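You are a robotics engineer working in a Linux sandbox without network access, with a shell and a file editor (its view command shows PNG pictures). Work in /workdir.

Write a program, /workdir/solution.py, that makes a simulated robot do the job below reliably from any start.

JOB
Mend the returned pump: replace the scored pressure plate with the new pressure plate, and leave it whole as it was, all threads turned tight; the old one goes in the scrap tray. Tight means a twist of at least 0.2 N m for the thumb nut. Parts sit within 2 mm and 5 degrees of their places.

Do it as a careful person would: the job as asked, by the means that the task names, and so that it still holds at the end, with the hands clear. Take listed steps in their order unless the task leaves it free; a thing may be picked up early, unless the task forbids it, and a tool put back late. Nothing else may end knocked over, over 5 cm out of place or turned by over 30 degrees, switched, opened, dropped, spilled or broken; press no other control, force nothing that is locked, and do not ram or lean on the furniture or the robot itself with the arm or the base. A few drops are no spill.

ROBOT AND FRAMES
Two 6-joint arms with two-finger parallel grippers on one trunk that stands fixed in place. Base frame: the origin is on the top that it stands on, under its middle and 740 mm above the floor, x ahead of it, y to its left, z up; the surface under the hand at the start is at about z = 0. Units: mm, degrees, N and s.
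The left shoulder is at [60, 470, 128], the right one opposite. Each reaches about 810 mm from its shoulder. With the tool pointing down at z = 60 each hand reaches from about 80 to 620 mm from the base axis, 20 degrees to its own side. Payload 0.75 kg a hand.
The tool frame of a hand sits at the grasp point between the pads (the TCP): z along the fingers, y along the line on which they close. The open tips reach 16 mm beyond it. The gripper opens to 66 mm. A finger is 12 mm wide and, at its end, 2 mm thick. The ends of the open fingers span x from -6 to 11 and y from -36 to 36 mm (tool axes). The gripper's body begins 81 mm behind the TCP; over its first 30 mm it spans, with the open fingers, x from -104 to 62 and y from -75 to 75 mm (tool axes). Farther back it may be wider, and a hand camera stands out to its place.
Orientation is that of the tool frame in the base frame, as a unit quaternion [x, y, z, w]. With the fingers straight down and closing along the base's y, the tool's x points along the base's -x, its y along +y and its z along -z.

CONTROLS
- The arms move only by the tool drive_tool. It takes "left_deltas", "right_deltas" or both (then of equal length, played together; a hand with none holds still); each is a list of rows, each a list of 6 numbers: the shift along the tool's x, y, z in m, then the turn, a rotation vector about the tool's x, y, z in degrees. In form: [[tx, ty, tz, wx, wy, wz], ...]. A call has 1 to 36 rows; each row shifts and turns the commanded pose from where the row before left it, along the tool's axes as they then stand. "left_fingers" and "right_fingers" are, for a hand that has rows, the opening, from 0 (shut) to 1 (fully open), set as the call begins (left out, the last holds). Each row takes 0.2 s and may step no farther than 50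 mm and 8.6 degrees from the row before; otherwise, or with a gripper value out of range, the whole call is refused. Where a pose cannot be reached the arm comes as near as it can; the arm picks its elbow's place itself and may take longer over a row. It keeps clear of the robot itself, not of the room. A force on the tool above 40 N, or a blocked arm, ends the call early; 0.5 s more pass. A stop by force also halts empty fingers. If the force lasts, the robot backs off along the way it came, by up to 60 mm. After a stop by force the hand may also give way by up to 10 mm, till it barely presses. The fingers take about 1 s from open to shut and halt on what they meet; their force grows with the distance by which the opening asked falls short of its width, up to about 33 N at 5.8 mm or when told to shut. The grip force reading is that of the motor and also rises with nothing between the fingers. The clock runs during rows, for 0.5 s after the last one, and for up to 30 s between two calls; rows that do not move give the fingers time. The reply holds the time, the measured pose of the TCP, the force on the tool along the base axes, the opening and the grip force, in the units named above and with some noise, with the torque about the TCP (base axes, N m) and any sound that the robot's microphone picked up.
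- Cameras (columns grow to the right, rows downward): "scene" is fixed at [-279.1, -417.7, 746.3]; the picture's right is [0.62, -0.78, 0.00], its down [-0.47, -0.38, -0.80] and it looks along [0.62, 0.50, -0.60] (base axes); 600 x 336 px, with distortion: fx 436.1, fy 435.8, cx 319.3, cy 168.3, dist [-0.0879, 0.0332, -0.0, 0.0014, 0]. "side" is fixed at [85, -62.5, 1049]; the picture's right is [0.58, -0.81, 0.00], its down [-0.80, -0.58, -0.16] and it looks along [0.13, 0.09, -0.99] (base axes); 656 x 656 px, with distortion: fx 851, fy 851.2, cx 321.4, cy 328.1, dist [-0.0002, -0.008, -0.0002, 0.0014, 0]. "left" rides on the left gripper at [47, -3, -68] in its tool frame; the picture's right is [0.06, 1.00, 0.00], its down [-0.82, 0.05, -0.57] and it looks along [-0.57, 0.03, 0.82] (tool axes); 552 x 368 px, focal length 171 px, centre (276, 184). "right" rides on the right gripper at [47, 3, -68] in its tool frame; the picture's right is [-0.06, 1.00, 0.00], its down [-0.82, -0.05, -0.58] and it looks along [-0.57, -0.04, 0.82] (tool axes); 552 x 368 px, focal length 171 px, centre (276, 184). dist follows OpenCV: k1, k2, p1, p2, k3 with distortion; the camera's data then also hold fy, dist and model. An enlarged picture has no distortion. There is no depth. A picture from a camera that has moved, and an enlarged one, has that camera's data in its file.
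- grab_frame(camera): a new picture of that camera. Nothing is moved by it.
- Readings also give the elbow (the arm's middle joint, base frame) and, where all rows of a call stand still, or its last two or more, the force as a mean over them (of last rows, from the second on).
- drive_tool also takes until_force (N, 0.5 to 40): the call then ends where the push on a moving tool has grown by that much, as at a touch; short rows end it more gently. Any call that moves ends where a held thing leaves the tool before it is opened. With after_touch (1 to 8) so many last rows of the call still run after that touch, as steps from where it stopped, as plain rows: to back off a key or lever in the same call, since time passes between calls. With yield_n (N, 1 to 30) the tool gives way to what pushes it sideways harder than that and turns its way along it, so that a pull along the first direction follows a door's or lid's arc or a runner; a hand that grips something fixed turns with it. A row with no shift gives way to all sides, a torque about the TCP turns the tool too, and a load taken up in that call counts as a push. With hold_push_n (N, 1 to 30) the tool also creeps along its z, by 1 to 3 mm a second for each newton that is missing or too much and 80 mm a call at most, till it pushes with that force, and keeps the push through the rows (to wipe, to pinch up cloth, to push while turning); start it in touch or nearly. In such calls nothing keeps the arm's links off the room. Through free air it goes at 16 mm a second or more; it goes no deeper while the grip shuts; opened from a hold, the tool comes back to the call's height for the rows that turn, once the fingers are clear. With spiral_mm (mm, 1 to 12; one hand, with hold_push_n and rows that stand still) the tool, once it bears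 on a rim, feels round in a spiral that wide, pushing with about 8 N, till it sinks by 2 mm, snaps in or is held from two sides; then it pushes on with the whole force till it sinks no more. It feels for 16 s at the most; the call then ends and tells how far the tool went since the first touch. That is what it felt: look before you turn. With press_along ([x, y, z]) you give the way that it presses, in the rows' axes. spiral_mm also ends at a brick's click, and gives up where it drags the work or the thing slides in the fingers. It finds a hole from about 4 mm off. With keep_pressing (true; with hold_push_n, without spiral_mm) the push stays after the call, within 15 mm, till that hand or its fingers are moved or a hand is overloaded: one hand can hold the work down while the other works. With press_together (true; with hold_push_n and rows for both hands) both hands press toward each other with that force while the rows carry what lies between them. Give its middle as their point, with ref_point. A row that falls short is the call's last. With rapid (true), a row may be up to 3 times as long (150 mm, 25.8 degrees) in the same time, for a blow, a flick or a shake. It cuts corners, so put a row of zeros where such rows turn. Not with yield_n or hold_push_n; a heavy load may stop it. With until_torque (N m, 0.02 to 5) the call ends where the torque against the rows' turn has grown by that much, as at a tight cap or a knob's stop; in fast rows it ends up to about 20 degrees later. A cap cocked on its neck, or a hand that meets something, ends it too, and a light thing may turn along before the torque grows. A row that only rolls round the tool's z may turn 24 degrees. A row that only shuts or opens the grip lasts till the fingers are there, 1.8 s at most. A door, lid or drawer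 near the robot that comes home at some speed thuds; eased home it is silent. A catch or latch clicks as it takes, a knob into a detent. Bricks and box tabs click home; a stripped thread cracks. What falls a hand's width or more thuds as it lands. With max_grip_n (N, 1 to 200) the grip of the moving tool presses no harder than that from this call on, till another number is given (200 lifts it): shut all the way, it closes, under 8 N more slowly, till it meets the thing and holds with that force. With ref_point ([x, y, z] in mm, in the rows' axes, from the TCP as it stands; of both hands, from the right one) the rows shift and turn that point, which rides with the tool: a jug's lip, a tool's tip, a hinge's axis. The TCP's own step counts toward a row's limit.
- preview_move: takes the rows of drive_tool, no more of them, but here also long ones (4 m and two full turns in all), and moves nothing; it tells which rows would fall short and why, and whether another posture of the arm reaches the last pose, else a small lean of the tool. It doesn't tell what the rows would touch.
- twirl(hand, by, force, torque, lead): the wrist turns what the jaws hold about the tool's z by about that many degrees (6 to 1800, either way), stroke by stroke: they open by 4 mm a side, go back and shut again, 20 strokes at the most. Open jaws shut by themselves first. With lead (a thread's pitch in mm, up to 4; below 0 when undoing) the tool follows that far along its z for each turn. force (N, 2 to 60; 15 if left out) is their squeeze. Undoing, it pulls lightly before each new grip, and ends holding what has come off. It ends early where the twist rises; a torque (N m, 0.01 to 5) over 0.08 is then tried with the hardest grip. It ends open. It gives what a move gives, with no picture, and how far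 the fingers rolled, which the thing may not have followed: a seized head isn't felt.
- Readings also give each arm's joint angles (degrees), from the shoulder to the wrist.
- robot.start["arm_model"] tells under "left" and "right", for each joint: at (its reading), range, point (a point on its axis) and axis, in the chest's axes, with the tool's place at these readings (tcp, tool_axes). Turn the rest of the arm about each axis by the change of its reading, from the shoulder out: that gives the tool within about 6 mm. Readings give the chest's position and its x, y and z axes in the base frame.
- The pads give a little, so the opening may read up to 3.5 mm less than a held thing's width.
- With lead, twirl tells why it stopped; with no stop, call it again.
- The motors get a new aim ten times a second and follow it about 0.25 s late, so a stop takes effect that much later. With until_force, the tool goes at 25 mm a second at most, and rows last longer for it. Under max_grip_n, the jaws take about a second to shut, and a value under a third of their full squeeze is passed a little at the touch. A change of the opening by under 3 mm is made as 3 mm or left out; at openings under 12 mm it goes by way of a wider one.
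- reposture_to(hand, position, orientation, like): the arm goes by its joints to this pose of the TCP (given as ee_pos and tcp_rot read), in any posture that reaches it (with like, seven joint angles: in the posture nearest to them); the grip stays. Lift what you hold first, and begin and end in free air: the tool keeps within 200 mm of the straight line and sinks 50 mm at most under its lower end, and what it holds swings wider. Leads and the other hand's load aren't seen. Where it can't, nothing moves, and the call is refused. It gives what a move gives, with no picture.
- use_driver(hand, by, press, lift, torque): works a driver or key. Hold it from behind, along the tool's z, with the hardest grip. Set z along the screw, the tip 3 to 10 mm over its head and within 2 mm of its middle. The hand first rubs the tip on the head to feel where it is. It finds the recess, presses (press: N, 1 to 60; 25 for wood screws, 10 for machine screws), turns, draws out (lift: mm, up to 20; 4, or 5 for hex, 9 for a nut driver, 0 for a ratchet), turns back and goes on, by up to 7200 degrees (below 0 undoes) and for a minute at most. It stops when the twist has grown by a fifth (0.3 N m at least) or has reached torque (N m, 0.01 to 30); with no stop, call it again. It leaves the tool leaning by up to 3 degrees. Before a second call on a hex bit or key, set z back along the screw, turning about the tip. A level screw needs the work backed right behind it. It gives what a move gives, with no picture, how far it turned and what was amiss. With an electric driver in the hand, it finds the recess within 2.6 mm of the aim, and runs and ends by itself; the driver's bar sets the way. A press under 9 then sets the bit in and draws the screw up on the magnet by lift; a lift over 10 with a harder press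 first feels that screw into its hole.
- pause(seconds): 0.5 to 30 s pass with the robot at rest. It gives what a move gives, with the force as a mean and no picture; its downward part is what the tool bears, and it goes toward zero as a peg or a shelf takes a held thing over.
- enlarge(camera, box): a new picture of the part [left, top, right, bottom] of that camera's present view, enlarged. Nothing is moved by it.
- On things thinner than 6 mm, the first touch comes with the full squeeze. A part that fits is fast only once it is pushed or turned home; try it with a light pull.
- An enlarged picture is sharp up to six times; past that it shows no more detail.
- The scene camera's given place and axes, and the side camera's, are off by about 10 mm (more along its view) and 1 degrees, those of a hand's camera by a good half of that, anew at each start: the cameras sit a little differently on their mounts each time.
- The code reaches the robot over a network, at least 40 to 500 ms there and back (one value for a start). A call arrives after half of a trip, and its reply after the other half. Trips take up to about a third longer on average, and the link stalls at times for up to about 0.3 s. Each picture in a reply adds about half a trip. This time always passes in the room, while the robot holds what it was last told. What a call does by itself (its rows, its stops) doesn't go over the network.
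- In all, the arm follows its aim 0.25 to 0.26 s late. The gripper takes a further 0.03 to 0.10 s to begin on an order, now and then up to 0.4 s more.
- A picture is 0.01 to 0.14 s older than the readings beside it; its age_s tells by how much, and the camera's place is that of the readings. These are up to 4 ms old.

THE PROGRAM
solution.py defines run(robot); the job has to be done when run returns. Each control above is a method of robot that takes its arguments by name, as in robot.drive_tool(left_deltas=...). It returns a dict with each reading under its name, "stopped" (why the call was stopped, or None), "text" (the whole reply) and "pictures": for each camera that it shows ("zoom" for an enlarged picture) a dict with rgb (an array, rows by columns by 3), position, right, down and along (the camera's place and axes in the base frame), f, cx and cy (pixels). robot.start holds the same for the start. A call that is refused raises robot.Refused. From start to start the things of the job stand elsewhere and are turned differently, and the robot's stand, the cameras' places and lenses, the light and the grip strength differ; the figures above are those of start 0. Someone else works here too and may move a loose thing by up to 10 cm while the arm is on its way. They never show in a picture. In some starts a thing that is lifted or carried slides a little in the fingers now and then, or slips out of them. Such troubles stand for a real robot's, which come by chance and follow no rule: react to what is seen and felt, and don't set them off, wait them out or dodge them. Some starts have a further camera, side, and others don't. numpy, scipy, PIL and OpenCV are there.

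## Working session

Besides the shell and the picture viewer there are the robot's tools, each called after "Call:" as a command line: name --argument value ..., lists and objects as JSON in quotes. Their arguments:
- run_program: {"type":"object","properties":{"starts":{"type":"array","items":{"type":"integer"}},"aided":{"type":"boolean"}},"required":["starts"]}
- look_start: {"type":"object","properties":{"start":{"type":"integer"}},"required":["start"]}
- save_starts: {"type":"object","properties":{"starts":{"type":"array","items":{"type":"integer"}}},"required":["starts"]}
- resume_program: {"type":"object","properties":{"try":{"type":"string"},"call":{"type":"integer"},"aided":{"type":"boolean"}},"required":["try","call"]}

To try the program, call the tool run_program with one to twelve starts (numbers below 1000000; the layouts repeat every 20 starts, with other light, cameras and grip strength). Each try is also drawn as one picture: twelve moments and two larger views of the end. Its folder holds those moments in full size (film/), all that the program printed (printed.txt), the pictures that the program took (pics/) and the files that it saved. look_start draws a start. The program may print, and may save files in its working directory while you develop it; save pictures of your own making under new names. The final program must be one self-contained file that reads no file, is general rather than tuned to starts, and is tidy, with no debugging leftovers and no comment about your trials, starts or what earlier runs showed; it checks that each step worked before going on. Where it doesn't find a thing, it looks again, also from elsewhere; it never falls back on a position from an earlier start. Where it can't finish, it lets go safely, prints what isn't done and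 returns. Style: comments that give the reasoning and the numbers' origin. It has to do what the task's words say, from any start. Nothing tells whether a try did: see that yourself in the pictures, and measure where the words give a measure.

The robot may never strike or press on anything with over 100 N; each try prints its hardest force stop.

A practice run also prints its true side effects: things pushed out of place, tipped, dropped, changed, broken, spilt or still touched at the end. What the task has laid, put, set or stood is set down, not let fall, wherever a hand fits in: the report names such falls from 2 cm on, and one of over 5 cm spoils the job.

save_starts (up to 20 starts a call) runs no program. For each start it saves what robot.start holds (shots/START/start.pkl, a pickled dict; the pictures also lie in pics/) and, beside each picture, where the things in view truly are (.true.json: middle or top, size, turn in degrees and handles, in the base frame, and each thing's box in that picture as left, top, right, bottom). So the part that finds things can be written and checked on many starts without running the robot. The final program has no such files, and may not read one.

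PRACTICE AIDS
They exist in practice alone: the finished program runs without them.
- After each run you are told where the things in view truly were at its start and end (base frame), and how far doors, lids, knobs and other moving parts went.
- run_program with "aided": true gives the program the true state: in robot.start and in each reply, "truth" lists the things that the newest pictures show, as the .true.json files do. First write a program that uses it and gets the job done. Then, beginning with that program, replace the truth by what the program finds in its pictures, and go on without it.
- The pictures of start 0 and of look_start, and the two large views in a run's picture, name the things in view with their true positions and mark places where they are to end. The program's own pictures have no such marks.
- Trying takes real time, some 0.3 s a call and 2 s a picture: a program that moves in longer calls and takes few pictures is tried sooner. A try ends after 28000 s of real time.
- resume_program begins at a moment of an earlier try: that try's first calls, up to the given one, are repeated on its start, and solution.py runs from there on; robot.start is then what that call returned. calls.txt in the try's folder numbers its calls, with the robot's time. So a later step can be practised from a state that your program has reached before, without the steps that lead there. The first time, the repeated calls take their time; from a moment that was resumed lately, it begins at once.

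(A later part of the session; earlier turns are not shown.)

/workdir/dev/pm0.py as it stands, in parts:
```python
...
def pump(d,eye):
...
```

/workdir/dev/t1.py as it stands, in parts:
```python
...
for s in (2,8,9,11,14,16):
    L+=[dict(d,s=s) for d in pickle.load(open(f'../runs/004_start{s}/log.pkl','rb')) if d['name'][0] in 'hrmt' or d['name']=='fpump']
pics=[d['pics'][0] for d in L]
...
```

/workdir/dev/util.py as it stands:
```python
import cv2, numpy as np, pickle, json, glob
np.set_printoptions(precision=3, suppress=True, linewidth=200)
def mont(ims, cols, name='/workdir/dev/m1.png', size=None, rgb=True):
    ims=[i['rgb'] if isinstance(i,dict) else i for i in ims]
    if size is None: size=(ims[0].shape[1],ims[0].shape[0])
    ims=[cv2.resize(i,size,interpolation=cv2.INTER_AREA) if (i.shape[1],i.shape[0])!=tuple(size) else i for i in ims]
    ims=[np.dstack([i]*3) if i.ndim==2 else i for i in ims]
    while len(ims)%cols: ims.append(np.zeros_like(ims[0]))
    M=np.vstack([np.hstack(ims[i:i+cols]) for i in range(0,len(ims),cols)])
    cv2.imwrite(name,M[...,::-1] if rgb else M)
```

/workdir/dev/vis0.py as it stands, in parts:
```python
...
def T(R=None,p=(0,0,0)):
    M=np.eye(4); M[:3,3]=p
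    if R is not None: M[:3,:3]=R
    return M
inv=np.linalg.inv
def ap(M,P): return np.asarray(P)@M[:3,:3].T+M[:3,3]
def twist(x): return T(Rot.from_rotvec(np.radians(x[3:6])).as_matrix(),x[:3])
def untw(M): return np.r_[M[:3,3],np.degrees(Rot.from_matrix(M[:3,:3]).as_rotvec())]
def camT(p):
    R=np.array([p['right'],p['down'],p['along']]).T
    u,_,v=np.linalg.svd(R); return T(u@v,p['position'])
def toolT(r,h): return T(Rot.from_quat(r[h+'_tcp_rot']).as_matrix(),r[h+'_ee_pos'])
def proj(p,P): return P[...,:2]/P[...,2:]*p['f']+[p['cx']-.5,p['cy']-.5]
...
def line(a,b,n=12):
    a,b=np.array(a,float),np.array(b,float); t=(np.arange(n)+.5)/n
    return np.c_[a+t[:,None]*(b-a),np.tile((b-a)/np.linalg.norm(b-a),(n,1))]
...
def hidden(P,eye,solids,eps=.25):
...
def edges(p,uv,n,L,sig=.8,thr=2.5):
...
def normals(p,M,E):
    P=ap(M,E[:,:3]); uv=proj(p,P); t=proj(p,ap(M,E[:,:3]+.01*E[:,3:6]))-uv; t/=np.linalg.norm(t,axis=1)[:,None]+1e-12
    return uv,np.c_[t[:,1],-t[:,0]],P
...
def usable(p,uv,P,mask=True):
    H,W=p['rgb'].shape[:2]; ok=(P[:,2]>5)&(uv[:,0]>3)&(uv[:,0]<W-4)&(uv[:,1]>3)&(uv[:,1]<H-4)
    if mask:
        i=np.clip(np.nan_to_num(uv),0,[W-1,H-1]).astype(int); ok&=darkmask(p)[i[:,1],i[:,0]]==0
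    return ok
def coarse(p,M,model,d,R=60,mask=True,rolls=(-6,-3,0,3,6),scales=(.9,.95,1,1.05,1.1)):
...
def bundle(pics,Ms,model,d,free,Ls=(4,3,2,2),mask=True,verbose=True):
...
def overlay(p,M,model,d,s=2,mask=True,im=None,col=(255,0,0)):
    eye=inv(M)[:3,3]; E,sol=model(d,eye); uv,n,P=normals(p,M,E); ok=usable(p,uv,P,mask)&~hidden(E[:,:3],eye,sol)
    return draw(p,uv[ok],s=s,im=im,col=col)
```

View /workdir/dev/m1.png

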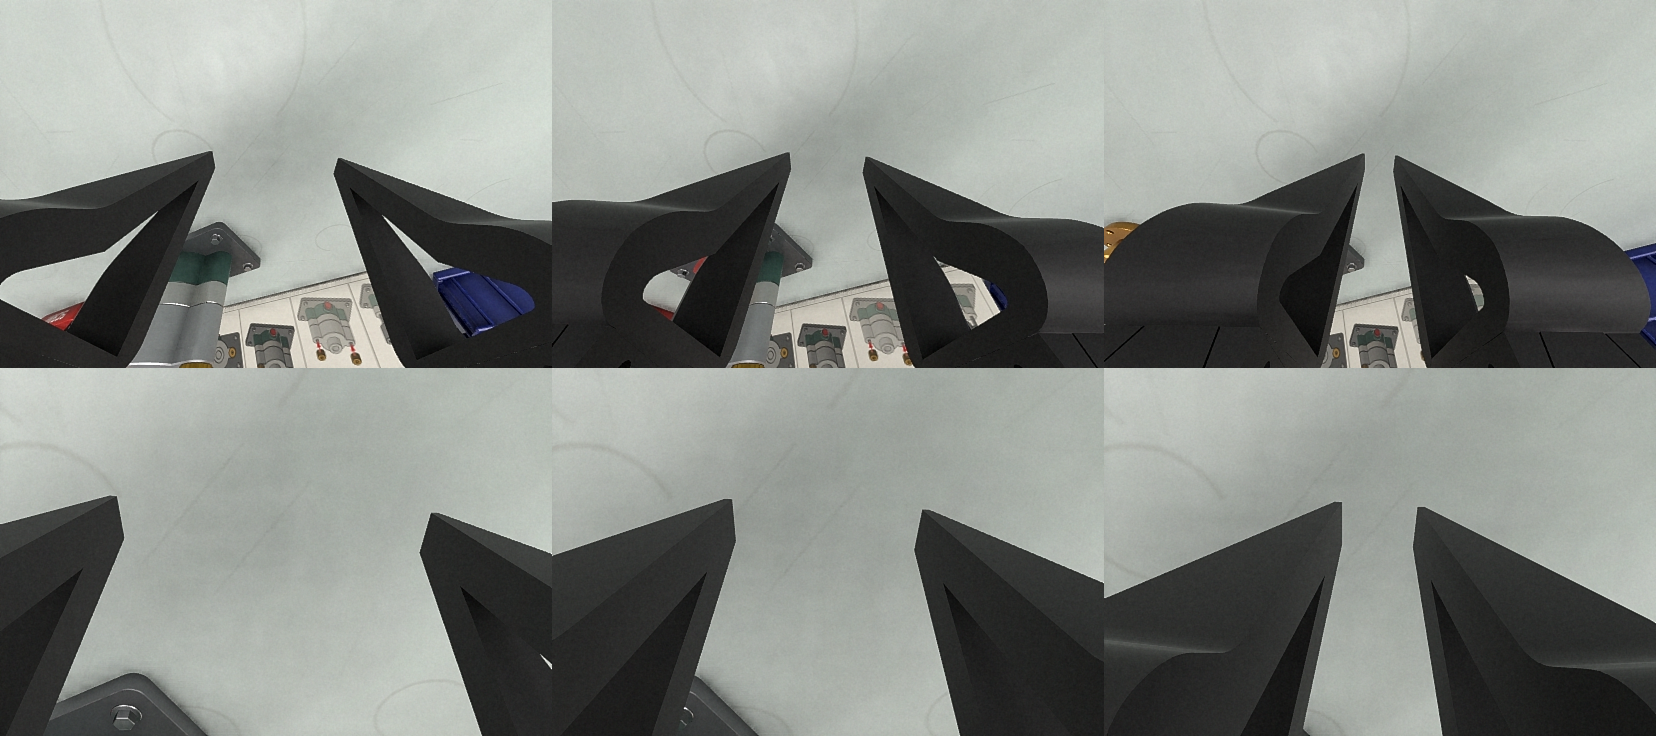

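```bash
cd /workdir/dev; cat > t3.py <<'EOF'
from vis0 import *
def mount(h):
    s=1 if h=='left' else -1
    R=np.array([[.06*s,.998,0],[-.817,.049*s,-.574],[-.573,.035*s,.819]]).T; u,_,v=np.linalg.svd(R)
    return T(u@v,[47,-3*s,-69])
def corners(p):
    g=cv2.GaussianBlur(p['rgb'].astype(np.float32).mean(2),(0,0),.8)
    m=(g<(np.percentile(g,80)+np.percentile(g,5))/2+10).astype(np.uint8)
    return m
F0=dict(xa=6,xb=-6,ya=0,xc=-10,yc=3,yo=2,xd=10,yd=18,zb=16)
def fing(d,w):
    g=type('o',(),d); h=w/2; E=[]
    for s in (1,-1):
        S=np.array([1,s,1]); A=np.array([g.xa,h+g.ya,16])*S; B=np.array([g.xb,h+g.ya,g.zb])*S; C=np.array([g.xc,h+g.yc,-40])*S
        O=np.array([g.xa,h+g.yo,16])*S; D=np.array([g.xd,h+g.yd,-10])*S
        E+=[line(A,B,14)[1:-1],line(B,C,40)[1:],line(O,D,24)[1:],line(A,O,3)[1:2].repeat(3,0)]
    return np.vstack(E)
if __name__=='__main__':
    data=[]
    for s in (2,8,9,11,14,16):
        l=[d for d in pickle.load(open(f'../runs/004_start{s}/log.pkl','rb')) if d['name'][0]=='w']
        data.append([(p,d['r']['left_gripper_width']) for d in l for p in d['pics']])
    print([w for p,w in data[0]])
    # hand-picked points of the first start give a first shape
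    p,w=data[0][0]; p2,w2=data[0][2]
    pts={0:[((212,151),(214,168),(128,366),(60,192)),((339,158),(334,173),(403,366),(480,212))],2:[((238,153),(239,169),(176,366),(110,198)),((314,157),(311,172),(358,366),(440,210))]}
    K=list(F0)
    def f(x):
        d=dict(zip(K,x[6:])); g=type('o',(),d); M=inv(mount('left')@twist(x[:6])); r=[]
        for k,v in pts.items():
            p,w=data[0][k]; h=w/2
            for s,q in zip((-1,1),v):
                S=np.array([1,s,1]); P=lambda *a:proj(p,ap(M,np.array(a)*S))
                A,B,C,O,D=P(g.xa,h+g.ya,16),P(g.xb,h+g.ya,16),P(g.xc,h+g.yc,-40),P(g.xa,h+g.yo,16),P(g.xd,h+g.yd,-10)
                cr=lambda a,b,c:((b-a)[0]*(c-a)[1]-(b-a)[1]*(c-a)[0])/np.linalg.norm(b-a)
                r+=[*(A-q[0]),*(B-q[1]),cr(B,C,np.array(q[2])),cr(O,D,np.array(q[3]))]
        return np.r_[r,x[:3]/5,x[3:6]/.5,(x[6:]-list(F0.values()))/[.5,.5,.1,9,9,.5,9,9,1]]
    x=least_squares(f,np.r_[np.zeros(6),list(F0.values())]).x; d=dict(zip(K,x[6:])); print(x)
    Ms=[]
    for D in data:
        p,w=D[0]; M=coarse(p,inv(mount('left')),lambda dd,e:(fing(dd,w),[]),d,R=25,rolls=[0],scales=np.arange(.85,1.16,.02))
        for L in (8,5,3): M=bundle([p],[M],lambda dd,e:(fing(dd,w),[]),d,[],(L,),False,False)[0][0]
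        Ms.append(M)
    x=np.r_[[d[k] for k in K],np.concatenate([untw(inv(mount('left'))@inv(M)) for M in Ms])]; n=len(K)
    for L in (10,6,4,3,2,2):
        obs=[]
        for j,D in enumerate(data):
            M=inv(mount('left')@twist(x[n+6*j:n+6*j+6]))
            for p,w in D:
                uv,nn,P=normals(p,M,fing(dict(zip(K,x)),w)); i=np.nonzero(usable(p,uv,P,False))[0]; off,s=edges(p,uv[i],nn[i],L,thr=15); g=~np.isnan(off); i=i[g]
                obs.append((j,p,w,i,uv[i]+off[g,None]*nn[i],nn[i]))
        def f(x):
            r=[((proj(p,ap(inv(mount('left')@twist(x[n+6*j:n+6*j+6])),fing(dict(zip(K,x)),w)[i,:3]))-q)*nn).sum(1) for j,p,w,i,q,nn in obs]
            return np.r_[np.concatenate(r),(x[0]+x[1])*10,(x[n:].reshape(-1,6)/[20,20,20,2,2,2]).ravel()]
        o=least_squares(f,x,loss='cauchy',f_scale=L*.2,max_nfev=10); x=o.x
    print(np.median(abs(o.fun)),dict(zip(K,x.round(2).tolist())))
    for j in range(6):
        l=pickle.load(open(f'../runs/004_start{(2,8,9,11,14,16)[j]}/log.pkl','rb'))[0]
        print(x[n+6*j:n+6*j+6].round(2), untw(inv(mount('left'))@inv(toolT(l['r'],'left'))@camT(l['pics'][0])).round(2))
    pickle.dump((dict(zip(K,x)),[mount('left')@twist(v) for v in x[n:].reshape(-1,6)]),open('t3.pkl','wb'))
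    mont([overlay(p,inv(mount('left')@twist(x[n:n+6])),lambda dd,e:(fing(dd,w),[]),dict(zip(K,x)),mask=False)[200:,100:1000] for p,w in (data[0][0],data[0][5])],2)
EOF
rm m1.png; time python3 t3.py
```

```text
[66.0, 66.0, 40.0, 40.0, 16.0, 16.0]
[  0.587   0.61    4.448  -0.114  -0.275   0.082   5.124  -5.061   0.011 -21.016   4.314   2.002  10.315  12.204  16.   ]
0.13037677618913956 {'xa': 5.01, 'xb': -5.01, 'ya': -0.12, 'xc': -25.51, 'yc': 5.65, 'yo': 1.43, 'xd': 10.04, 'yd': 13.24, 'zb': 16.08}
[0.14 1.22 4.13 0.09 0.12 0.2 ] [ 1.3  -0.76 -1.29 -0.11  0.    0.01]
[ 4.41  3.84  7.34 -0.05  0.62  0.49] [ 1.16 -0.23 -1.29 -0.05 -0.02 -0.06]
[ 0.5  -2.24  7.15 -0.4   0.17  0.57] [ 1.18  1.18 -0.1  -0.17 -0.11 -0.01]
[ 1.13  4.33  1.99 -0.23  0.41 -0.75] [ 0.21  1.43  0.71 -0.11  0.04  0.02]
[-3.41 -3.96  4.7   0.12  0.15 -0.4 ] [-0.86  0.11 -0.56 -0.05 -0.06 -0.07]
[0.39 5.54 5.1  0.14 0.58 0.47] [ 0.71 -0.73 -0.79 -0.14 -0.09  0.01]
real	0m11.372s
user	0m14.064s
sys	0m0.184s
```

View /workdir/dev/m1.png

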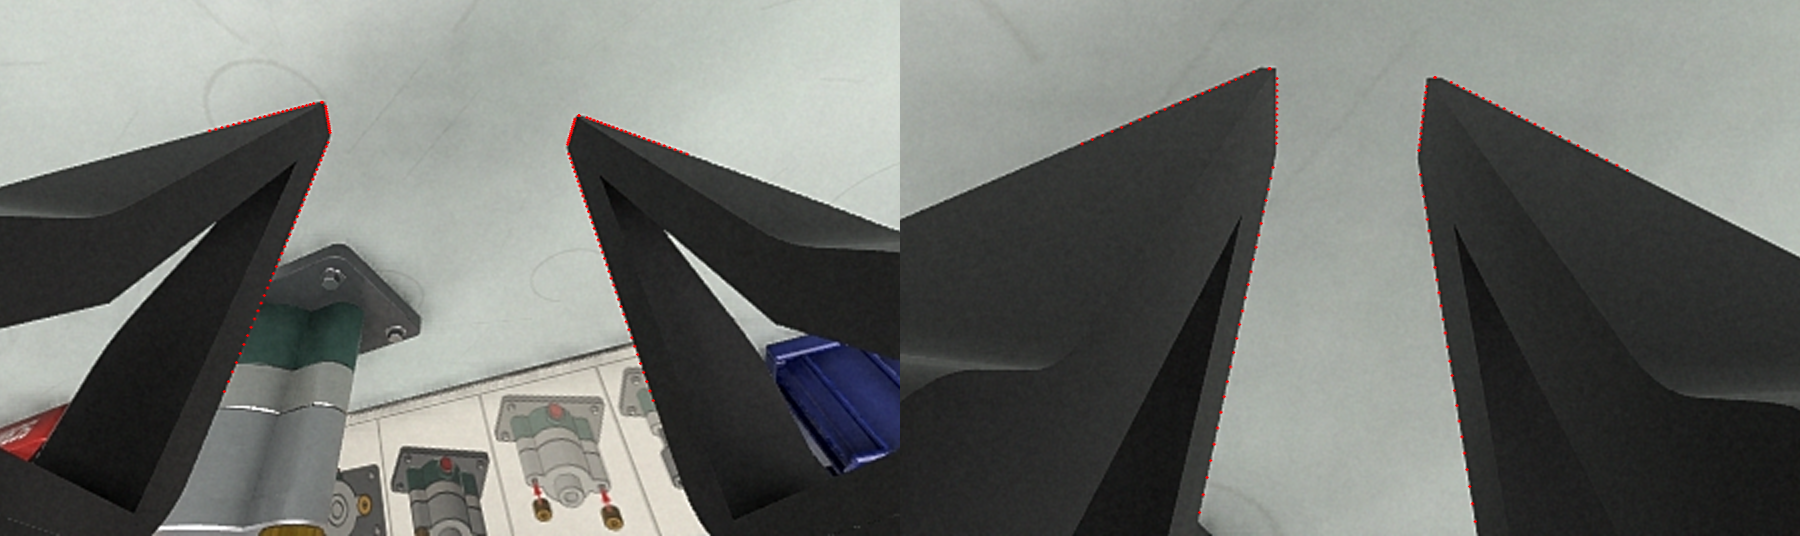

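```bash
cd /workdir/dev; cat > t4.py <<'EOF'
from pm0 import *
from t3 import mount, fing
L,Ms,d=pickle.load(open('t2.pkl','rb')); fd,X=pickle.load(open('t3.pkl','rb')); S=(2,8,9,11,14,16); X=dict(zip(S,X))
def score(p,M):
    eye=inv(M)[:3,3]; E,sol=pump(d,eye); uv,n,P=normals(p,M,E); ok=usable(p,uv,P)&~hidden(E[:,:3],eye,sol)
    off,s=edges(p,uv[ok],n[ok],2); return np.mean(np.abs(np.nan_to_num(off,nan=9))<.6)
for k,(l,M) in enumerate(zip(L,Ms)):
    if l['name']=='fpump': continue
    p=l['pics'][0]; best=(score(p,M),M)
    if l['s'] in (9,11,14):
      for a in (-5,-2.5,0,2.5,5):
        for b in (-1.5,0,1.5):
            c=T(None,[0,0,115]); M2=M@c@twist([0,0,0,b,a,0])@inv(c); M2=bundle([p],[M2],pump,d,[],(8,5,3,2),True,False)[0][0]; sc=score(p,M2)
            if sc>best[0]: best=(sc,M2)
    Ms[k]=best[1]; l['sc']=best[0]
pickle.dump((L,Ms,d),open('t4.pkl','wb'))
EOF
python3 t4.py; cat > t5.py <<'EOF'
from pm0 import *
from t3 import mount, fing
L,Ms,d=pickle.load(open('t4.pkl','rb')); fd,X=pickle.load(open('t3.pkl','rb')); S=(2,8,9,11,14,16); X=dict(zip(S,X))
for s in S:
    I=[k for k,l in enumerate(L) if l['s']==s and l['name'].startswith('roll')]
    def f(x):
        return np.concatenate([untw(inv(twist(x[6:])@toolT(L[k]['r'],'left')@twist(np.r_[x[:2],0,x[3:5],0]))@T(None,L[k]['P'])@inv(Ms[k])@inv(X[s]))*[1,1,1,2,2,2] for k in I])
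    o=least_squares(f,np.zeros(12)); print(s,o.x[:5].round(2),o.fun.std().round(2),[round(L[k]['sc'],2) for k in I])
R=[]
for i in range(20):
    st=pickle.load(open(f'../shots/{i}/start.pkl','rb'))
    for h in ('left','right'):
        p=st['pictures'][h]; m=lambda dd,e:(fing(dd,66),[])
        M=coarse(p,inv(mount(h)),m,fd,R=25,rolls=[0],scales=np.arange(.85,1.16,.02))
        M=bundle([p],[M],m,fd,[],(4,3,2),False,False)[0][0]
        R.append(np.r_[inv(M)[:3,3]-mount(h)[:3,3],untw(inv(M)@inv(mount(h)))[3:]])
R=np.array(R); print(np.median(R,0),R.mean(0),R.std(0),R.min(0),R.max(0))
EOF
python3 t5.py
```

```text
2 [  3.44  -0.02 100.67   0.17  -0.02] 0.13 [np.float64(0.84), np.float64(0.81), np.float64(0.78), np.float64(0.85)]
8 [ 3.39  0.06 -8.2   0.11  0.05] 0.16 [np.float64(0.85), np.float64(0.85), np.float64(0.85), np.float64(0.81)]
9 [ 3.42  0.03  5.55  0.18 -0.02] 0.11 [np.float64(0.7), np.float64(0.73), np.float64(0.74), np.float64(0.8)]
11 [ 3.38  0.02 29.86  0.22 -0.14] 0.11 [np.float64(0.7), np.float64(0.74), np.float64(0.72), np.float64(0.7)]
14 [  3.41  -0.01 -52.83   0.22  -0.07] 0.08 [np.float64(0.75), np.float64(0.79), np.float64(0.78), np.float64(0.86)]
16 [3.38 0.06 7.42 0.17 0.03] 0.06 [np.float64(0.88), np.float64(0.81), np.float64(0.83), np.float64(0.86)]
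[-4.351  0.231  1.267 -0.063  0.008  0.039] [-4.65   0.087  0.92  -0.049 -0.022  0.047] [3.93  2.809 5.327 0.378 0.357 0.319] [-13.433  -5.491 -13.054  -0.866  -0.727  -0.76 ] [ 6.362  6.659 10.145  0.738  0.684  0.539]
```

```bash
cd /workdir/dev; cat > t6.py <<'EOF'
from pm0 import *
L,Ms,d=pickle.load(open('t4.pkl','rb')); fd,X=pickle.load(open('t3.pkl','rb')); S=(2,8,9,11,14,16); X=dict(zip(S,X))
J=[0,1,3,4,5,6]
def fk(m,q):
    M=np.eye(4)
    for j,a in zip(J,q):
        R=Rot.from_rotvec(np.array(m['axis'][j])/np.linalg.norm(m['axis'][j])*np.radians(a-m['at'][j])).as_matrix(); p=np.array(m['point'][j]); M=M@T(R,p-R@p)
    return T(None,[0,0,128])@M@T(Rot.from_matrix(np.array(m['tool_axes']).T).as_matrix(),m['tcp'])
for s in S:
    m=pickle.load(open(f'../runs/004_start{s}/arm.pkl','rb'))['left']
    I=[k for k,l in enumerate(L) if l['s']==s and l['name']!='fpump']
    Q=[];Tr=[]
    for k in I:
        q=np.array(L[k]['r']['left_joint angles'])[J]; Tt=toolT(L[k]['r'],'left')
        if s==2: print(untw(inv(fk(m,q))@Tt).round(2))
        Q.append(least_squares(lambda q:untw(inv(fk(m,q))@Tt),q).x)
        Tr.append(T(None,L[k]['P'])@inv(Ms[k])@inv(twist([3.4,0,0,.17,0,0])@X[s]))
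    print(s,'err',[(t[:3,3]-fk(m,q)[:3,3]).round(1) for q,t in zip(Q,Tr)])
    o=least_squares(lambda x:np.r_[np.concatenate([untw(inv(fk(m,q+x))@t)*[1,1,1,2,2,2] for q,t in zip(Q,Tr)]),x*.01],np.zeros(6)); print('   ',o.x.round(2),o.fun.std().round(2),abs(o.fun).max().round(2))
    o=least_squares(lambda x:np.r_[np.concatenate([untw(inv(T(None,x[6:])@fk(m,q+x[:6]))@t)*[1,1,1,2,2,2] for q,t in zip(Q,Tr)]),x*.01],np.zeros(9)); print('   ',o.x.round(2),o.fun.std().round(2),abs(o.fun).max().round(2))
EOF
python3 t6.py
```

```text
[-0.15  0.16  0.23 -0.04  0.07 -0.04]
[-0.36  0.02 -0.02 -0.08 -0.04 -0.05]
[-0.21  0.35  0.43 -0.02  0.02 -0.08]
[ 0.03  0.28 -0.23 -0.01  0.06 -0.05]
[ 0.32  0.06 -0.43 -0.01 -0.01  0.05]
[ 0.05  0.1   0.42  0.05  0.13 -0.03]
[ 0.02  0.09 -0.17  0.03 -0.04  0.01]
2 err [array([ 4.4,  3.6, -0. ]), array([4.6, 3.5, 0.1]), array([4.2, 3.2, 0. ]), array([ 4.5,  3.5, -0.1]), array([ 4.5,  3.3, -0. ]), array([4.6, 3.3, 0.2]), array([7.1, 0.9, 3.1])]
    [ 0.38  1.23 -1.78 -2.53  2.27  1.46] 0.29 1.09
    [ 0.75  0.13 -0.38 -2.6   2.03  1.85  5.03 -3.02 -1.29] 0.11 0.27
8 err [array([-2. , -5. , -0.7]), array([-1.6, -4.6, -0.8]), array([-2.2, -4.2, -0.6]), array([-1.8, -4.5, -0.6]), array([-1.9, -4.9, -0.8]), array([-1.9, -4.7, -0.7]), array([-4.3, -6.4,  0.5])]
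    [ 1.21 -0.26  0.49 -1.12 -1.47  1.74] 0.21 0.68
    [ 0.35 -0.12  0.37 -1.08 -1.56  0.89 -5.22 -2.06  0.3 ] 0.14 0.42
9 err [array([-4.2, -5.4,  0.3]), array([-4.3, -5.5,  0.8]), array([-4.3, -5.4,  0.5]), array([-4.4, -5.2,  0.7]), array([-4.4, -5.7,  0.9]), array([-4.3, -5.4,  0.6]), array([-7.7, -4.8, -1. ])]
    [ 0.21 -1.14  1.44  1.57 -2.44 -3.49] 0.35 1.5
    [-0.75 -0.07  0.12  1.7  -2.22 -4.46 -8.47  0.55  0.57] 0.12 0.31
11 err [array([-0.8, -4.5,  0.7]), array([-1.3, -4.7,  1.3]), array([-1.3, -4.6,  0.8]), array([-1.4, -4.6,  1. ]), array([-1.4, -4.8,  1.1]), array([-1.3, -4.7,  1. ]), array([-3.5, -5.9,  1.4])]
    [ 0.76  0.06 -0.24 -0.44 -0.77 -1.8 ] 0.21 0.64
    [ 0.01  0.31 -0.43 -0.42 -0.88 -2.53 -4.73 -0.59  0.55] 0.16 0.48
14 err [array([-2.6, -6.8, -0.7]), array([-3.1, -6.6, -0.2]), array([-2.9, -6.7, -0.6]), array([-3. , -6.6, -0.5]), array([-3. , -6.6, -0.3]), array([-2.9, -6.2, -0.3]), array([-7.1, -7.4, -0.3])]
    [ 0.94 -1.05  1.54 -0.07 -3.    1.42] 0.3 1.18
    [-0.44 -0.51  1.06  0.06 -3.14  0.05 -9.3  -3.4   1.3 ] 0.13 0.36
16 err [array([1.6, 7.2, 2.4]), array([1.2, 7. , 2.1]), array([1.2, 7. , 2.2]), array([1.3, 6.9, 2.3]), array([1.2, 6.9, 2.2]), array([1.3, 6.5, 2.2]), array([4.5, 9.3, 0. ])]
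    [-1.58  0.45 -1.01  1.65  2.54  1.17] 0.25 1.25
    [-0.13  0.42 -1.09  1.67  2.69  2.6   8.25  6.05 -0.61] 0.14 0.41
```

```bash
cd /workdir; mkdir -p src; cat > solution.py <<'EOF'
import numpy as np, cv2, pickle, os, time, sys
sys.path.insert(0,'/workdir/dev')
from vis0 import *
np.set_printoptions(precision=2, suppress=True, linewidth=200)
DOWN = np.array([[-1.,0,0],[0,1,0],[0,0,-1]])
J=[0,1,3,4,5,6]
def run(robot):
    h='left'; m=robot.start['arm_model'][h]
    def fk(q):
        M=np.eye(4)
        for j,a in zip(J,q):
            R=Rot.from_rotvec(np.array(m['axis'][j])/np.linalg.norm(m['axis'][j])*np.radians(a-m['at'][j])).as_matrix(); p=np.array(m['point'][j]); M=M@T(R,p-R@p)
        return T(None,[0,0,128])@M@T(Rot.from_matrix(np.array(m['tool_axes']).T).as_matrix(),m['tcp'])
    st = {'r': robot.start}
    def ik(M): return least_squares(lambda q:untw(inv(fk(q))@M),np.array(st['r'][h+'_joint angles'])[J]).x
    st['cmd']=toolT(st['r'],h)
    def path(Ms,**kw):
        rows=[]
        for M in Ms:
            x=untw(inv(st['cmd'])@M); x[:3]/=1000; rows.append(x.tolist()); st['cmd']=M
        st['r']=robot.drive_tool(**{h+'_deltas':rows},**kw)
    def seg(M):
        x=untw(inv(st['cmd'])@M); n=int(max(1,np.ceil(np.linalg.norm(x[:3])/25),np.ceil(np.linalg.norm(x[3:])/8)))
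        return [st['cmd']@twist(x*(i+1)/n) for i in range(n)]
    def rep(s):
        Mm=toolT(st['r'],h); print(s,st['r']['t'],Mm[:3,3]-st['cmd'][:3,3],ik(st['cmd'])-ik(Mm),st['r'][h+'_wrist_force'])
    print(robot.preview_move(left_deltas=[[0,0,0.01,0,0,0]])['text'])
    print(robot.preview_move(left_deltas=[[0,-0.6,0.01,0,0,0]])['text'])
    G=T(DOWN,[300,110,190])
    for amp,n,rep_ in ((1,12,1),(2,12,1),(2,24,1),(1,12,2)):
        for off in ([10,10,15,3,0,8],[-10,-15,-15,-3,3,-8],[15,-10,0,0,-3,0]):
            path(seg(G@twist(off))); path(seg(G)); rep('plain')
            q=ik(G); A=np.array([.5,1,-1.4,.6,.6,.8])*amp
            path([fk(q+A*(-1)**k*(1-k/n*.8)) for k in range(n) for _ in range(rep_)]+[G]); rep('   dither %s %s %s'%(amp,n,rep_))
EOF
```

```text
(no output)
```

Call:
run_program --starts '[0,8,14]' --aided true

```text
start 0: the program ran to its end; ended at 75 s after 38 calls; force stops 0; side effects: none; picture: runs/005_start0/film.png
truly, at the start (base frame, mm): new pressure plate middle [235.0, -118.0, 15.0], turned -7.0 degrees; pump cover middle [315.0, 100.0, 97.0], turned -90.0 degrees; thumb nut middle [315.0, 152.0, 115.0], turned -90.0 degrees; thumb nut middle [315.0, 48.0, 115.0], turned -90.0 degrees; scrap top [370.0, -190.0, 4.0], turned -90.0 degrees; leaflet middle [520.0, 170.0, 133.0], turned -92.0 degrees; scrap tray middle [370.0, -190.0, 14.0], turned -90.0 degrees
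truly, at the end (base frame, mm): new pressure plate middle [235.0, -118.0, 15.0], turned -7.0 degrees; pump cover middle [315.0, 100.0, 97.0], turned -90.0 degrees; thumb nut middle [315.0, 152.0, 115.0], turned -90.0 degrees; thumb nut middle [315.0, 48.0, 115.0], turned -90.0 degrees; scrap top [370.0, -190.0, 4.0], turned -90.0 degrees; leaflet middle [520.0, 170.0, 133.0], turned -92.0 degrees; scrap tray middle [370.0, -190.0, 14.0], turned -90.0 degrees
every row is in reach
left hand would fall short: row 1 (row 1: joint 5 at its end (1 is at the shoulder); short by 496.0 mm and 0.0 degrees; no clear posture reaches the last pose from here)
plain 2.6 [-2.1  1.5  0.7] [-0.11  0.68 -0.84 -0.03  0.42  0.01] [-3.1, 3.5, -1.7]
   dither 1 12 1 5.8 [-0.5 -0.7 -2.1] [-0.16 -0.22 -0.09  0.13  0.11 -0.06] [0.6, -1.2, -0.1]
plain 7.7 [ 1.6 -1.5 -5.5] [ 0.04 -1.15  0.61  0.06 -0.38 -0.31] [4.0, -5.4, 1.2]
   dither 1 12 1 10.9 [-0.3 -1.  -5.8] [-0.11 -0.78  0.02 -0.   -0.07 -0.33] [1.6, -1.6, -1.2]
plain 12.4 [-0.8  0.7 -3.5] [-0.24 -0.01 -0.66  0.44  0.41 -0.72] [-1.4, 2.5, -2.1]
   dither 1 12 1 15.6 [-0.9 -0.9 -0.6] [-0.19 -0.12  0.07  0.06 -0.04 -0.08] [0.3, -0.9, 1.2]
plain 17.6 [-0.6  1.5  0.2] [ 0.12  0.35 -0.46 -0.16  0.15  0.01] [-3.1, 4.2, -1.6]
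   dither 2 12 1 20.8 [ 0.2 -0.9 -2. ] [-0.13 -0.4   0.19  0.19 -0.08 -0.03] [0.9, 0.0, 0.6]
plain 22.7 [ 0.9 -2.3 -5.5] [-0.14 -1.16  0.63  0.15 -0.33 -0.61] [4.6, -5.9, 0.3]
   dither 2 12 1 25.9 [-0.2 -0.7 -3. ] [-0.15 -0.44  0.06  0.16 -0.07 -0.04] [0.8, -1.0, 0.3]
plain 27.5 [-0.6  1.3 -1.9] [-0.12  0.22 -0.68  0.32  0.4  -0.71] [-2.5, 3.6, -2.0]
   dither 2 12 1 30.7 [-0.2 -0.6 -3.1] [-0.14 -0.43  0.02  0.16 -0.04 -0.38] [1.3, -1.4, -0.2]
plain 32.6 [-0.7  1.4 -0.1] [ 0.03  0.31 -0.47  0.    0.16  0.14] [-2.4, 4.4, -2.1]
   dither 2 24 1 38.2 [ 0.4 -0.4 -2.5] [-0.12 -0.3  -0.05  0.29  0.12 -0.13] [0.6, -1.1, -0.3]
plain 40.1 [ 1.5 -2.8 -5.1] [ 0.06 -1.19  0.76 -0.22 -0.26 -0.39] [4.8, -6.2, 0.2]
   dither 2 24 1 45.7 [-0.3 -1.5 -2.1] [-0.22 -0.56  0.4   0.16 -0.29  0.01] [0.5, -1.4, 0.1]
plain 47.2 [ 0.5  0.1 -3. ] [-0.14 -0.25 -0.21  0.44  0.21 -0.62] [-1.1, 2.6, -2.0]
   dither 2 24 1 53.0 [ 0.1 -1.3 -1.6] [-0.16 -0.56  0.51  0.16 -0.39 -0.05] [-1.1, 0.5, -1.3]
plain 55.1 [-0.2  0.4  1. ] [ 0.07  0.23 -0.15 -0.13  0.1   0.19] [-2.6, 5.1, -2.1]
   dither 1 12 2 60.7 [-0.2 -1.9 -1.9] [-0.19 -0.68  0.62  0.06 -0.45 -0.31] [1.1, -2.4, 1.2]
plain 62.6 [ 2.  -3.1 -5. ] [-0.11 -1.48  1.2   0.22 -0.67 -0.69] [3.5, -5.1, 0.6]
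   dither 1 12 2 68.2 [ 0.9 -2.1 -1.6] [-0.16 -0.56  0.51  0.22 -0.07 -0.17] [0.2, -0.3, -0.1]
plain 69.7 [ 0.6 -0.6 -0.2] [-0.11 -0.33  0.44  0.29 -0.33 -0.12] [-3.4, 4.0, -1.5]
   dither 1 12 2 75.2 [ 0.5 -2.6 -0.3] [-0.31 -0.62  0.83  0.38 -0.38 -0.44] [0.1, -0.8, 0.4]

start 8: the program ran to its end; ended at 81 s after 38 calls; force stops 0; side effects: none; picture: runs/005_start8/film.png
truly, at the start (base frame, mm): new pressure plate middle [119.0, 120.0, 15.0], turned 159.0 degrees; pump cover middle [265.0, 150.0, 97.0], turned -90.0 degrees; thumb nut middle [265.0, 202.0, 115.0], turned -90.0 degrees; thumb nut middle [265.0, 98.0, 115.0], turned -90.0 degrees; scrap top [273.0, -62.0, 4.0], turned -70.0 degrees; leaflet middle [562.0, 111.0, 133.0], turned -100.0 degrees; low stacking crate middle [610.0, 640.0, 55.0], turned -90.0 degrees; low stacking crate middle [610.0, -340.0, 55.0], turned -91.0 degrees
truly, at the end (base frame, mm): new pressure plate middle [119.0, 120.0, 15.0], turned 159.0 degrees; pump cover middle [265.0, 150.0, 97.0], turned -90.0 degrees; thumb nut middle [265.0, 202.0, 115.0], turned -90.0 degrees; thumb nut middle [265.0, 98.0, 115.0], turned -90.0 degrees; scrap top [273.0, -62.0, 4.0], turned -70.0 degrees; scrap tray middle [273.0, -62.0, 14.0], turned -70.0 degrees; leaflet middle [562.0, 111.0, 133.0], turned -100.0 degrees; low stacking crate middle [610.0, -340.0, 55.0], turned -91.0 degrees
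every row is in reach
left hand would fall short: row 1 (row 1: joint 5 at its end (1 is at the shoulder); short by 275.0 mm and 0.0 degrees; no clear posture reaches the last pose from here)
plain 4.4 [ 1.   3.1 -2.2] [ 0.16  0.28 -0.82  0.38  0.39  0.49] [-3.0, 4.1, -1.8]
   dither 1 12 1 7.7 [ 0.   1.3 -2.1] [-0.2  -0.18 -0.14  0.63 -0.22 -0.23] [-0.4, 1.0, -1.0]
plain 9.9 [ 3.2 -0.4 -7.4] [ 0.18 -1.44  0.67  0.32 -0.53 -0.41] [3.6, -4.7, 1.2]
   dither 1 12 1 13.2 [ 0.3 -0.3 -6.7] [-0.19 -0.92  0.05  0.44 -0.21 -0.1 ] [-0.9, 0.3, -0.5]
plain 15.0 [-0.9  0.4 -5.7] [-0.52 -0.51 -0.37  0.98  0.   -0.8 ] [-1.8, 3.0, -2.1]
   dither 1 12 1 18.3 [ 0.5 -0.7 -2.3] [-0.21 -0.56  0.37  0.47 -0.32 -0.35] [0.1, -0.3, 1.2]
plain 20.4 [-0.4  1.1 -2.2] [-0.17  0.03 -0.46  0.44  0.18 -0.19] [-2.2, 3.9, -2.1]
   dither 2 12 1 23.7 [ 0.6 -0.6 -5.6] [-0.26 -0.73 -0.02  0.6   0.05 -0.17] [1.1, -2.0, 1.0]
plain 25.9 [ 2.7 -2.  -8.3] [-0.04 -1.62  0.76  0.41 -0.38 -0.4 ] [3.3, -4.5, 1.2]
   dither 2 12 1 29.1 [-0.3  0.5 -6.7] [-0.27 -0.74 -0.21  0.6  -0.16 -0.3 ] [-1.5, 0.7, -2.3]
plain 31.1 [ 0.4  0.6 -4.9] [-0.36 -0.61 -0.07  0.98 -0.19 -0.53] [-1.2, 2.2, -1.5]
   dither 2 12 1 34.4 [-0.7  0.8 -7.1] [-0.31 -0.54 -0.58  0.63  0.17 -0.12] [-2.0, 3.2, -2.0]
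plain 36.5 [-0.2  1.2 -3.8] [-0.14  0.   -0.73  0.44  0.47 -0.16] [-2.2, 4.7, -1.6]
   dither 2 24 1 42.2 [ 0.4  0.1 -5.5] [-0.24 -0.76  0.05  0.63 -0.24 -0.27] [-0.6, 0.3, -0.7]
plain 44.3 [ 2.1 -1.  -8.2] [-0.03 -1.38  0.43  0.41 -0.29 -0.51] [3.4, -5.2, 0.7]
   dither 2 24 1 50.0 [ 0.2 -0.7 -6.5] [-0.34 -0.78 -0.12  0.66  0.1  -0.26] [-1.5, 2.2, -1.5]
plain 51.7 [ 0.6  0.5 -7.3] [-0.35 -0.68 -0.43  0.98  0.24 -0.52] [-1.5, 2.3, -1.5]
   dither 2 24 1 57.4 [ 0.3 -0.8 -6.5] [-0.35 -0.98  0.18  0.7  -0.24 -0.15] [1.5, -2.3, -0.7]
plain 59.6 [-0.6  0.9 -2.1] [-0.31 -0.07 -0.3   0.67 -0.01 -0.23] [-2.3, 4.0, -1.1]
   dither 1 12 2 65.3 [ 0.1 -1.6 -5.3] [-0.45 -0.86  0.23  0.76 -0.1  -0.49] [0.9, -1.4, 0.3]
plain 67.5 [ 1.9 -2.6 -7.5] [-0.14 -1.85  1.25  0.34 -0.96 -0.61] [3.2, -5.9, 1.0]
   dither 1 12 2 73.2 [ 0.1 -1.5 -5.7] [-0.4  -0.89  0.2   0.66 -0.1  -0.21] [0.5, -0.1, -0.3]
plain 75.0 [-0.7 -1.2 -4.9] [-0.66 -0.75  0.14  1.07 -0.2  -1.05] [-2.6, 3.3, -2.2]
   dither 1 12 2 80.7 [-0.2 -1.4 -5.8] [-0.47 -0.8   0.04  0.76  0.02 -0.28] [-0.1, 0.5, -2.0]

start 14: the program ran to its end; ended at 81 s after 38 calls; force stops 0; side effects: none; picture: runs/005_start14/film.png
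truly, at the start (base frame, mm): new pressure plate middle [125.0, 169.0, 15.0], turned -122.0 degrees; pump cover middle [315.0, 150.0, 97.0], turned -90.0 degrees; thumb nut middle [315.0, 202.0, 115.0], turned -90.0 degrees; thumb nut middle [315.0, 98.0, 115.0], turned -90.0 degrees; scrap top [370.0, -140.0, 4.0], turned -90.0 degrees; leaflet middle [597.0, 136.0, 133.0], turned -78.0 degrees
truly, at the end (base frame, mm): new pressure plate middle [125.0, 169.0, 15.0], turned -122.0 degrees; pump cover middle [315.0, 150.0, 97.0], turned -90.0 degrees; thumb nut middle [315.0, 202.0, 115.0], turned -90.0 degrees; thumb nut middle [315.0, 98.0, 115.0], turned -90.0 degrees; scrap top [370.0, -140.0, 4.0], turned -90.0 degrees; scrap tray middle [370.0, -140.0, 14.0], turned -90.0 degrees; leaflet middle [597.0, 136.0, 133.0], turned -78.0 degrees
every row is in reach
left hand would fall short: row 1 (row 1: joint 5 at its end (1 is at the shoulder); short by 317.0 mm and 0.0 degrees; no clear posture reaches the last pose from here)
plain 4.1 [ 0.3  2.5 -1.8] [ 0.04  0.26 -0.72  0.38  0.3   0.25] [-3.2, 4.2, -1.5]
   dither 1 12 1 7.4 [ 1.2 -0.5 -1.7] [-0.11 -0.42  0.28  0.44 -0.12 -0.24] [0.1, -1.2, 1.3]
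plain 9.6 [ 2.6 -2.3 -8.1] [-0.03 -1.7   0.92  0.31 -0.52 -0.27] [3.9, -4.9, 1.5]
   dither 1 12 1 12.9 [ 0.9 -0.9 -6.6] [-0.21 -1.05  0.25  0.54 -0.22 -0.36] [0.8, -0.1, -0.3]
plain 14.7 [ 1.4  0.1 -6.2] [-0.14 -0.77 -0.07  0.66  0.05 -0.52] [-1.3, 2.2, -1.7]
   dither 1 12 1 17.9 [ 0.8 -1.2 -5. ] [-0.2  -0.82  0.23  0.44 -0.08 -0.34] [1.0, -1.5, 0.3]
plain 20.1 [ 0.9  0.8 -1.1] [ 0.03 -0.13 -0.02  0.29 -0.07  0.13] [-2.6, 4.4, -0.9]
   dither 2 12 1 23.4 [ 0.7 -0.9 -6.7] [-0.18 -0.89  0.01  0.41  0.06 -0.2 ] [1.7, -1.9, 0.8]
plain 25.6 [ 1.7 -2.5 -9.4] [-0.11 -1.58  0.5   0.25 -0.12 -0.58] [3.5, -4.8, 0.3]
   dither 2 12 1 28.9 [-0.1 -0.6 -3.7] [-0.26 -0.6   0.16  0.44 -0.23 -0.17] [1.5, -0.9, 0.5]
plain 30.7 [ 0.1  1.1 -5.5] [-0.32 -0.54 -0.28  0.88 -0.11 -0.48] [-1.3, 1.6, -1.5]
   dither 2 12 1 34.0 [ 0.6 -0.3 -4.9] [-0.16 -0.64 -0.01  0.44 -0.02 -0.41] [-0.4, 1.3, -1.7]
plain 36.3 [ 0.7  0.3 -1.4] [-0.12 -0.11 -0.11  0.48  0.12 -0.03] [-2.5, 3.7, -1.6]
   dither 2 24 1 42.0 [ 1.2 -0.7 -3.4] [-0.14 -0.65  0.29  0.48 -0.15 -0.28] [1.8, -1.3, -0.4]
plain 44.1 [ 2.8 -2.3 -7.9] [-0.02 -1.61  0.82  0.34 -0.36 -0.5 ] [4.2, -4.8, 1.3]
   dither 2 24 1 49.8 [ 0.7 -0.7 -5.7] [-0.21 -0.8   0.07  0.51 -0.03 -0.35] [-0.2, 0.7, -2.5]
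plain 51.6 [ 0.6 -0.3 -4.8] [-0.32 -0.58 -0.09  0.79  0.09 -0.59] [-2.7, 1.8, -1.2]
   dither 2 24 1 57.3 [ 1.4 -1.2 -5.2] [-0.14 -0.89  0.29  0.44 -0.07 -0.16] [-0.2, 0.4, -0.3]
plain 59.5 [ 1.1  0.5 -0.7] [ 0.03 -0.2   0.16  0.29 -0.18  0.13] [-2.7, 3.0, -1.1]
   dither 1 12 2 65.2 [ 0.7 -2.1 -5.6] [-0.42 -1.01  0.4   0.76 -0.12 -0.35] [2.8, -3.1, 1.2]
plain 67.3 [ 2.6 -2.  -7. ] [ 0.02 -1.57  0.94  0.25 -0.58 -0.33] [3.1, -5.8, 1.3]
   dither 1 12 2 73.0 [ 1.3 -1.6 -3.8] [-0.26 -1.14  0.92  0.63 -0.74 -0.18] [-1.9, 3.1, -1.6]
plain 74.8 [ 1.1 -1.1 -5.6] [-0.37 -1.03  0.41  0.88 -0.31 -0.52] [-0.4, 1.3, -2.3]
   dither 1 12 2 80.5 [ 0.5 -1.4 -4. ] [-0.32 -0.83  0.44  0.6  -0.31 -0.24] [0.3, -0.5, -0.7]
```

```bash
cd /workdir/runs; head -c 1200 005_start0/printed.txt
```

```text
every row is in reach
left hand would fall short: row 1 (row 1: joint 5 at its end (1 is at the shoulder); short by 496.0 mm and 0.0 degrees; no clear posture reaches the last pose from here)
plain 2.6 [-2.1  1.5  0.7] [-0.11  0.68 -0.84 -0.03  0.42  0.01] [-3.1, 3.5, -1.7]
   dither 1 12 1 5.8 [-0.5 -0.7 -2.1] [-0.16 -0.22 -0.09  0.13  0.11 -0.06] [0.6, -1.2, -0.1]
plain 7.7 [ 1.6 -1.5 -5.5] [ 0.04 -1.15  0.61  0.06 -0.38 -0.31] [4.0, -5.4, 1.2]
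   dither 1 12 1 10.9 [-0.3 -1.  -5.8] [-0.11 -0.78  0.02 -0.   -0.07 -0.33] [1.6, -1.6, -1.2]
plain 12.4 [-0.8  0.7 -3.5] [-0.24 -0.01 -0.66  0.44  0.41 -0.72] [-1.4, 2.5, -2.1]
   dither 1 12 1 15.6 [-0.9 -0.9 -0.6] [-0.19 -0.12  0.07  0.06 -0.04 -0.08] [0.3, -0.9, 1.2]
plain 17.6 [-0.6  1.5  0.2] [ 0.12  0.35 -0.46 -0.16  0.15  0.01] [-3.1, 4.2, -1.6]
   dither 2 12 1 20.8 [ 0.2 -0.9 -2. ] [-0.13 -0.4   0.19  0.19 -0.08 -0.03] [0.9, 0.0, 0.6]
plain 22.7 [ 0.9 -2.3 -5.5] [-0.14 -1.16  0.63  0.15 -0.33 -0.61] [4.6, -5.9, 0.3]
   dither 2 12 1 25.9 [-0.2 -0.7 -3. ] [-0.15 -0.44  0.06  0.16 -0.07 -0.04] [0.8, -1.0, 0.3]
plain 27.5 [-0.6  1.3 -1.9] [-0.12  0.22 -0.68  0.32  0.4  -0.71] [-2.5, 3.6, -2.0]
   dither 2 12 1 30.7 [-0.2 -0.6 -3.1]
```

```bash
cd /workdir; python3 - <<'EOF'
s=open('solution.py').read()
i=s.index("    print(robot.preview_move(left_deltas=[[0,0,0.01")
s=s[:i]+'''    log=[]
    for G in (T(DOWN,[315,50,170]),T(DOWN,[200,250,170])):
        path(seg(G)); q=ik(G); A=np.array([.07,.14,.14,.07,.08,.08])
        for k in list(range(0,12))+list(range(12,-12,-1))+list(range(-12,12)):
            path([fk(q+A*k)]); log.append((A*k,ik(toolT(st['r'],h))-q,np.array(st['r'][h+'_joint angles'])[J]-q,st['r'][h+'_wrist_force']))
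    pickle.dump(log,open('log.pkl','wb'))
'''
open('solution.py','w').write(s)
EOF
python3 -c "import matplotlib; print(matplotlib.__version__)"
```

```text
Traceback (most recent call last):
  File "<string>", line 1, in <module>
    import matplotlib; print(matplotlib.__version__)
    ^^^^^^^^^^^^^^^^^
ModuleNotFoundError: No module named 'matplotlib'
```

Call:
run_program --starts '[0,9,14]'

```text
start 0: the program ran to its end; ended at 97 s after 122 calls; force stops 0; side effects: none; picture: runs/006_start0/film.png
truly, at the start (base frame, mm): new pressure plate middle [235.0, -118.0, 15.0], turned -7.0 degrees; pump cover middle [315.0, 100.0, 97.0], turned -90.0 degrees; thumb nut middle [315.0, 152.0, 115.0], turned -90.0 degrees; thumb nut middle [315.0, 48.0, 115.0], turned -90.0 degrees; scrap top [370.0, -190.0, 4.0], turned -90.0 degrees; leaflet middle [520.0, 170.0, 133.0], turned -92.0 degrees; scrap tray middle [370.0, -190.0, 14.0], turned -90.0 degrees
truly, at the end (base frame, mm): new pressure plate middle [235.0, -118.0, 15.0], turned -7.0 degrees; pump cover middle [315.0, 100.0, 97.0], turned -90.0 degrees; thumb nut middle [315.0, 152.0, 115.0], turned -90.0 degrees; thumb nut middle [315.0, 48.0, 115.0], turned -90.0 degrees; scrap top [370.0, -190.0, 4.0], turned -90.0 degrees; scrap tray middle [370.0, -190.0, 14.0], turned -90.0 degrees; leaflet middle [520.0, 170.0, 133.0], turned -92.0 degrees

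start 9: the program ran to its end; ended at 107 s after 122 calls; force stops 0; side effects: none; picture: runs/006_start9/film.png
truly, at the start (base frame, mm): new pressure plate middle [98.0, 124.0, 15.0], turned 119.0 degrees; pump cover middle [315.0, 150.0, 97.0], turned -90.0 degrees; thumb nut middle [315.0, 202.0, 115.0], turned -90.0 degrees; thumb nut middle [315.0, 98.0, 115.0], turned -90.0 degrees; scrap top [370.0, -140.0, 4.0], turned -90.0 degrees
truly, at the end (base frame, mm): new pressure plate middle [98.0, 124.0, 15.0], turned 119.0 degrees; pump cover middle [315.0, 150.0, 97.0], turned -90.0 degrees; thumb nut middle [315.0, 202.0, 115.0], turned -90.0 degrees; thumb nut middle [315.0, 98.0, 115.0], turned -90.0 degrees; scrap top [370.0, -140.0, 4.0], turned -90.0 degrees; leaflet middle [610.0, 97.0, 133.0], turned -98.0 degrees

start 14: the program ran to its end; ended at 113 s after 122 calls; force stops 0; side effects: none; picture: runs/006_start14/film.png
truly, at the start (base frame, mm): new pressure plate middle [125.0, 169.0, 15.0], turned -122.0 degrees; pump cover middle [315.0, 150.0, 97.0], turned -90.0 degrees; thumb nut middle [315.0, 202.0, 115.0], turned -90.0 degrees; thumb nut middle [315.0, 98.0, 115.0], turned -90.0 degrees; scrap top [370.0, -140.0, 4.0], turned -90.0 degrees; leaflet middle [597.0, 136.0, 133.0], turned -78.0 degrees
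truly, at the end (base frame, mm): new pressure plate middle [125.0, 169.0, 15.0], turned -122.0 degrees; pump cover middle [315.0, 150.0, 97.0], turned -90.0 degrees; thumb nut middle [315.0, 202.0, 115.0], turned -90.0 degrees; thumb nut middle [315.0, 98.0, 115.0], turned -90.0 degrees; scrap top [370.0, -140.0, 4.0], turned -90.0 degrees; leaflet middle [597.0, 136.0, 133.0], turned -78.0 degrees
```

```bash
cd /workdir/dev; rm m1.png; cat > t7.py <<'EOF'
from util import *
ims=[]
for s in (0,9,14):
    L=pickle.load(open(f'../runs/006_start{s}/log.pkl','rb'))
    for j in range(6):
        im=np.full((280,280,3),255,np.uint8); sc=[130,70,70,130,130,130][j]
        for g in np.arange(-2,2.1,.5):
            cv2.line(im,(int(140+g*sc),0),(int(140+g*sc),280),(220,220,220)); cv2.line(im,(0,int(140+g*sc)),(280,int(140+g*sc)),(220,220,220))
        for l,c in ((L[:60],(255,0,0)),(L[60:],(0,0,255))):
            P=np.array([(140+a[j]*sc,140-b[j]*sc) for a,b,_,_ in l]).astype(np.int32); cv2.polylines(im,[P],False,c)
            for p in P: cv2.circle(im,tuple(p.tolist()),2,c,-1)
        cv2.rectangle(im,(0,0),(279,279),(0,0,0)); ims.append(im)
    for l in (L[:60],L[60:]):
        e=np.array([a-b for a,b,_,_ in l]); print(s,(e[-6:].mean(0)-e[31:37].mean(0))/2,(e[-6:].mean(0)+e[31:37].mean(0))/2)
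mont(ims,6)
EOF
python3 t7.py
```

```text
0 [0.101 0.85  0.276 0.047 0.143 0.212] [-0.028 -0.557  0.329  0.111 -0.237 -0.113]
0 [0.127 0.506 0.355 0.035 0.135 0.213] [-0.226  0.126 -0.045  0.142  0.025 -0.406]
9 [0.161 0.769 0.231 0.198 0.082 0.206] [-0.096 -0.902  0.316  0.277 -0.305 -0.171]
9 [0.141 0.358 0.34  0.114 0.042 0.027] [-0.29  -0.161  0.126  0.387 -0.122 -0.396]
14 [ 0.077  0.789  0.29   0.134 -0.004  0.16 ] [-0.026 -1.019  0.377  0.373 -0.334 -0.12 ]
14 [ 0.167  0.518  0.278 -0.024  0.142  0.207] [-0.269 -0.197  0.104  0.424  0.012 -0.468]
```

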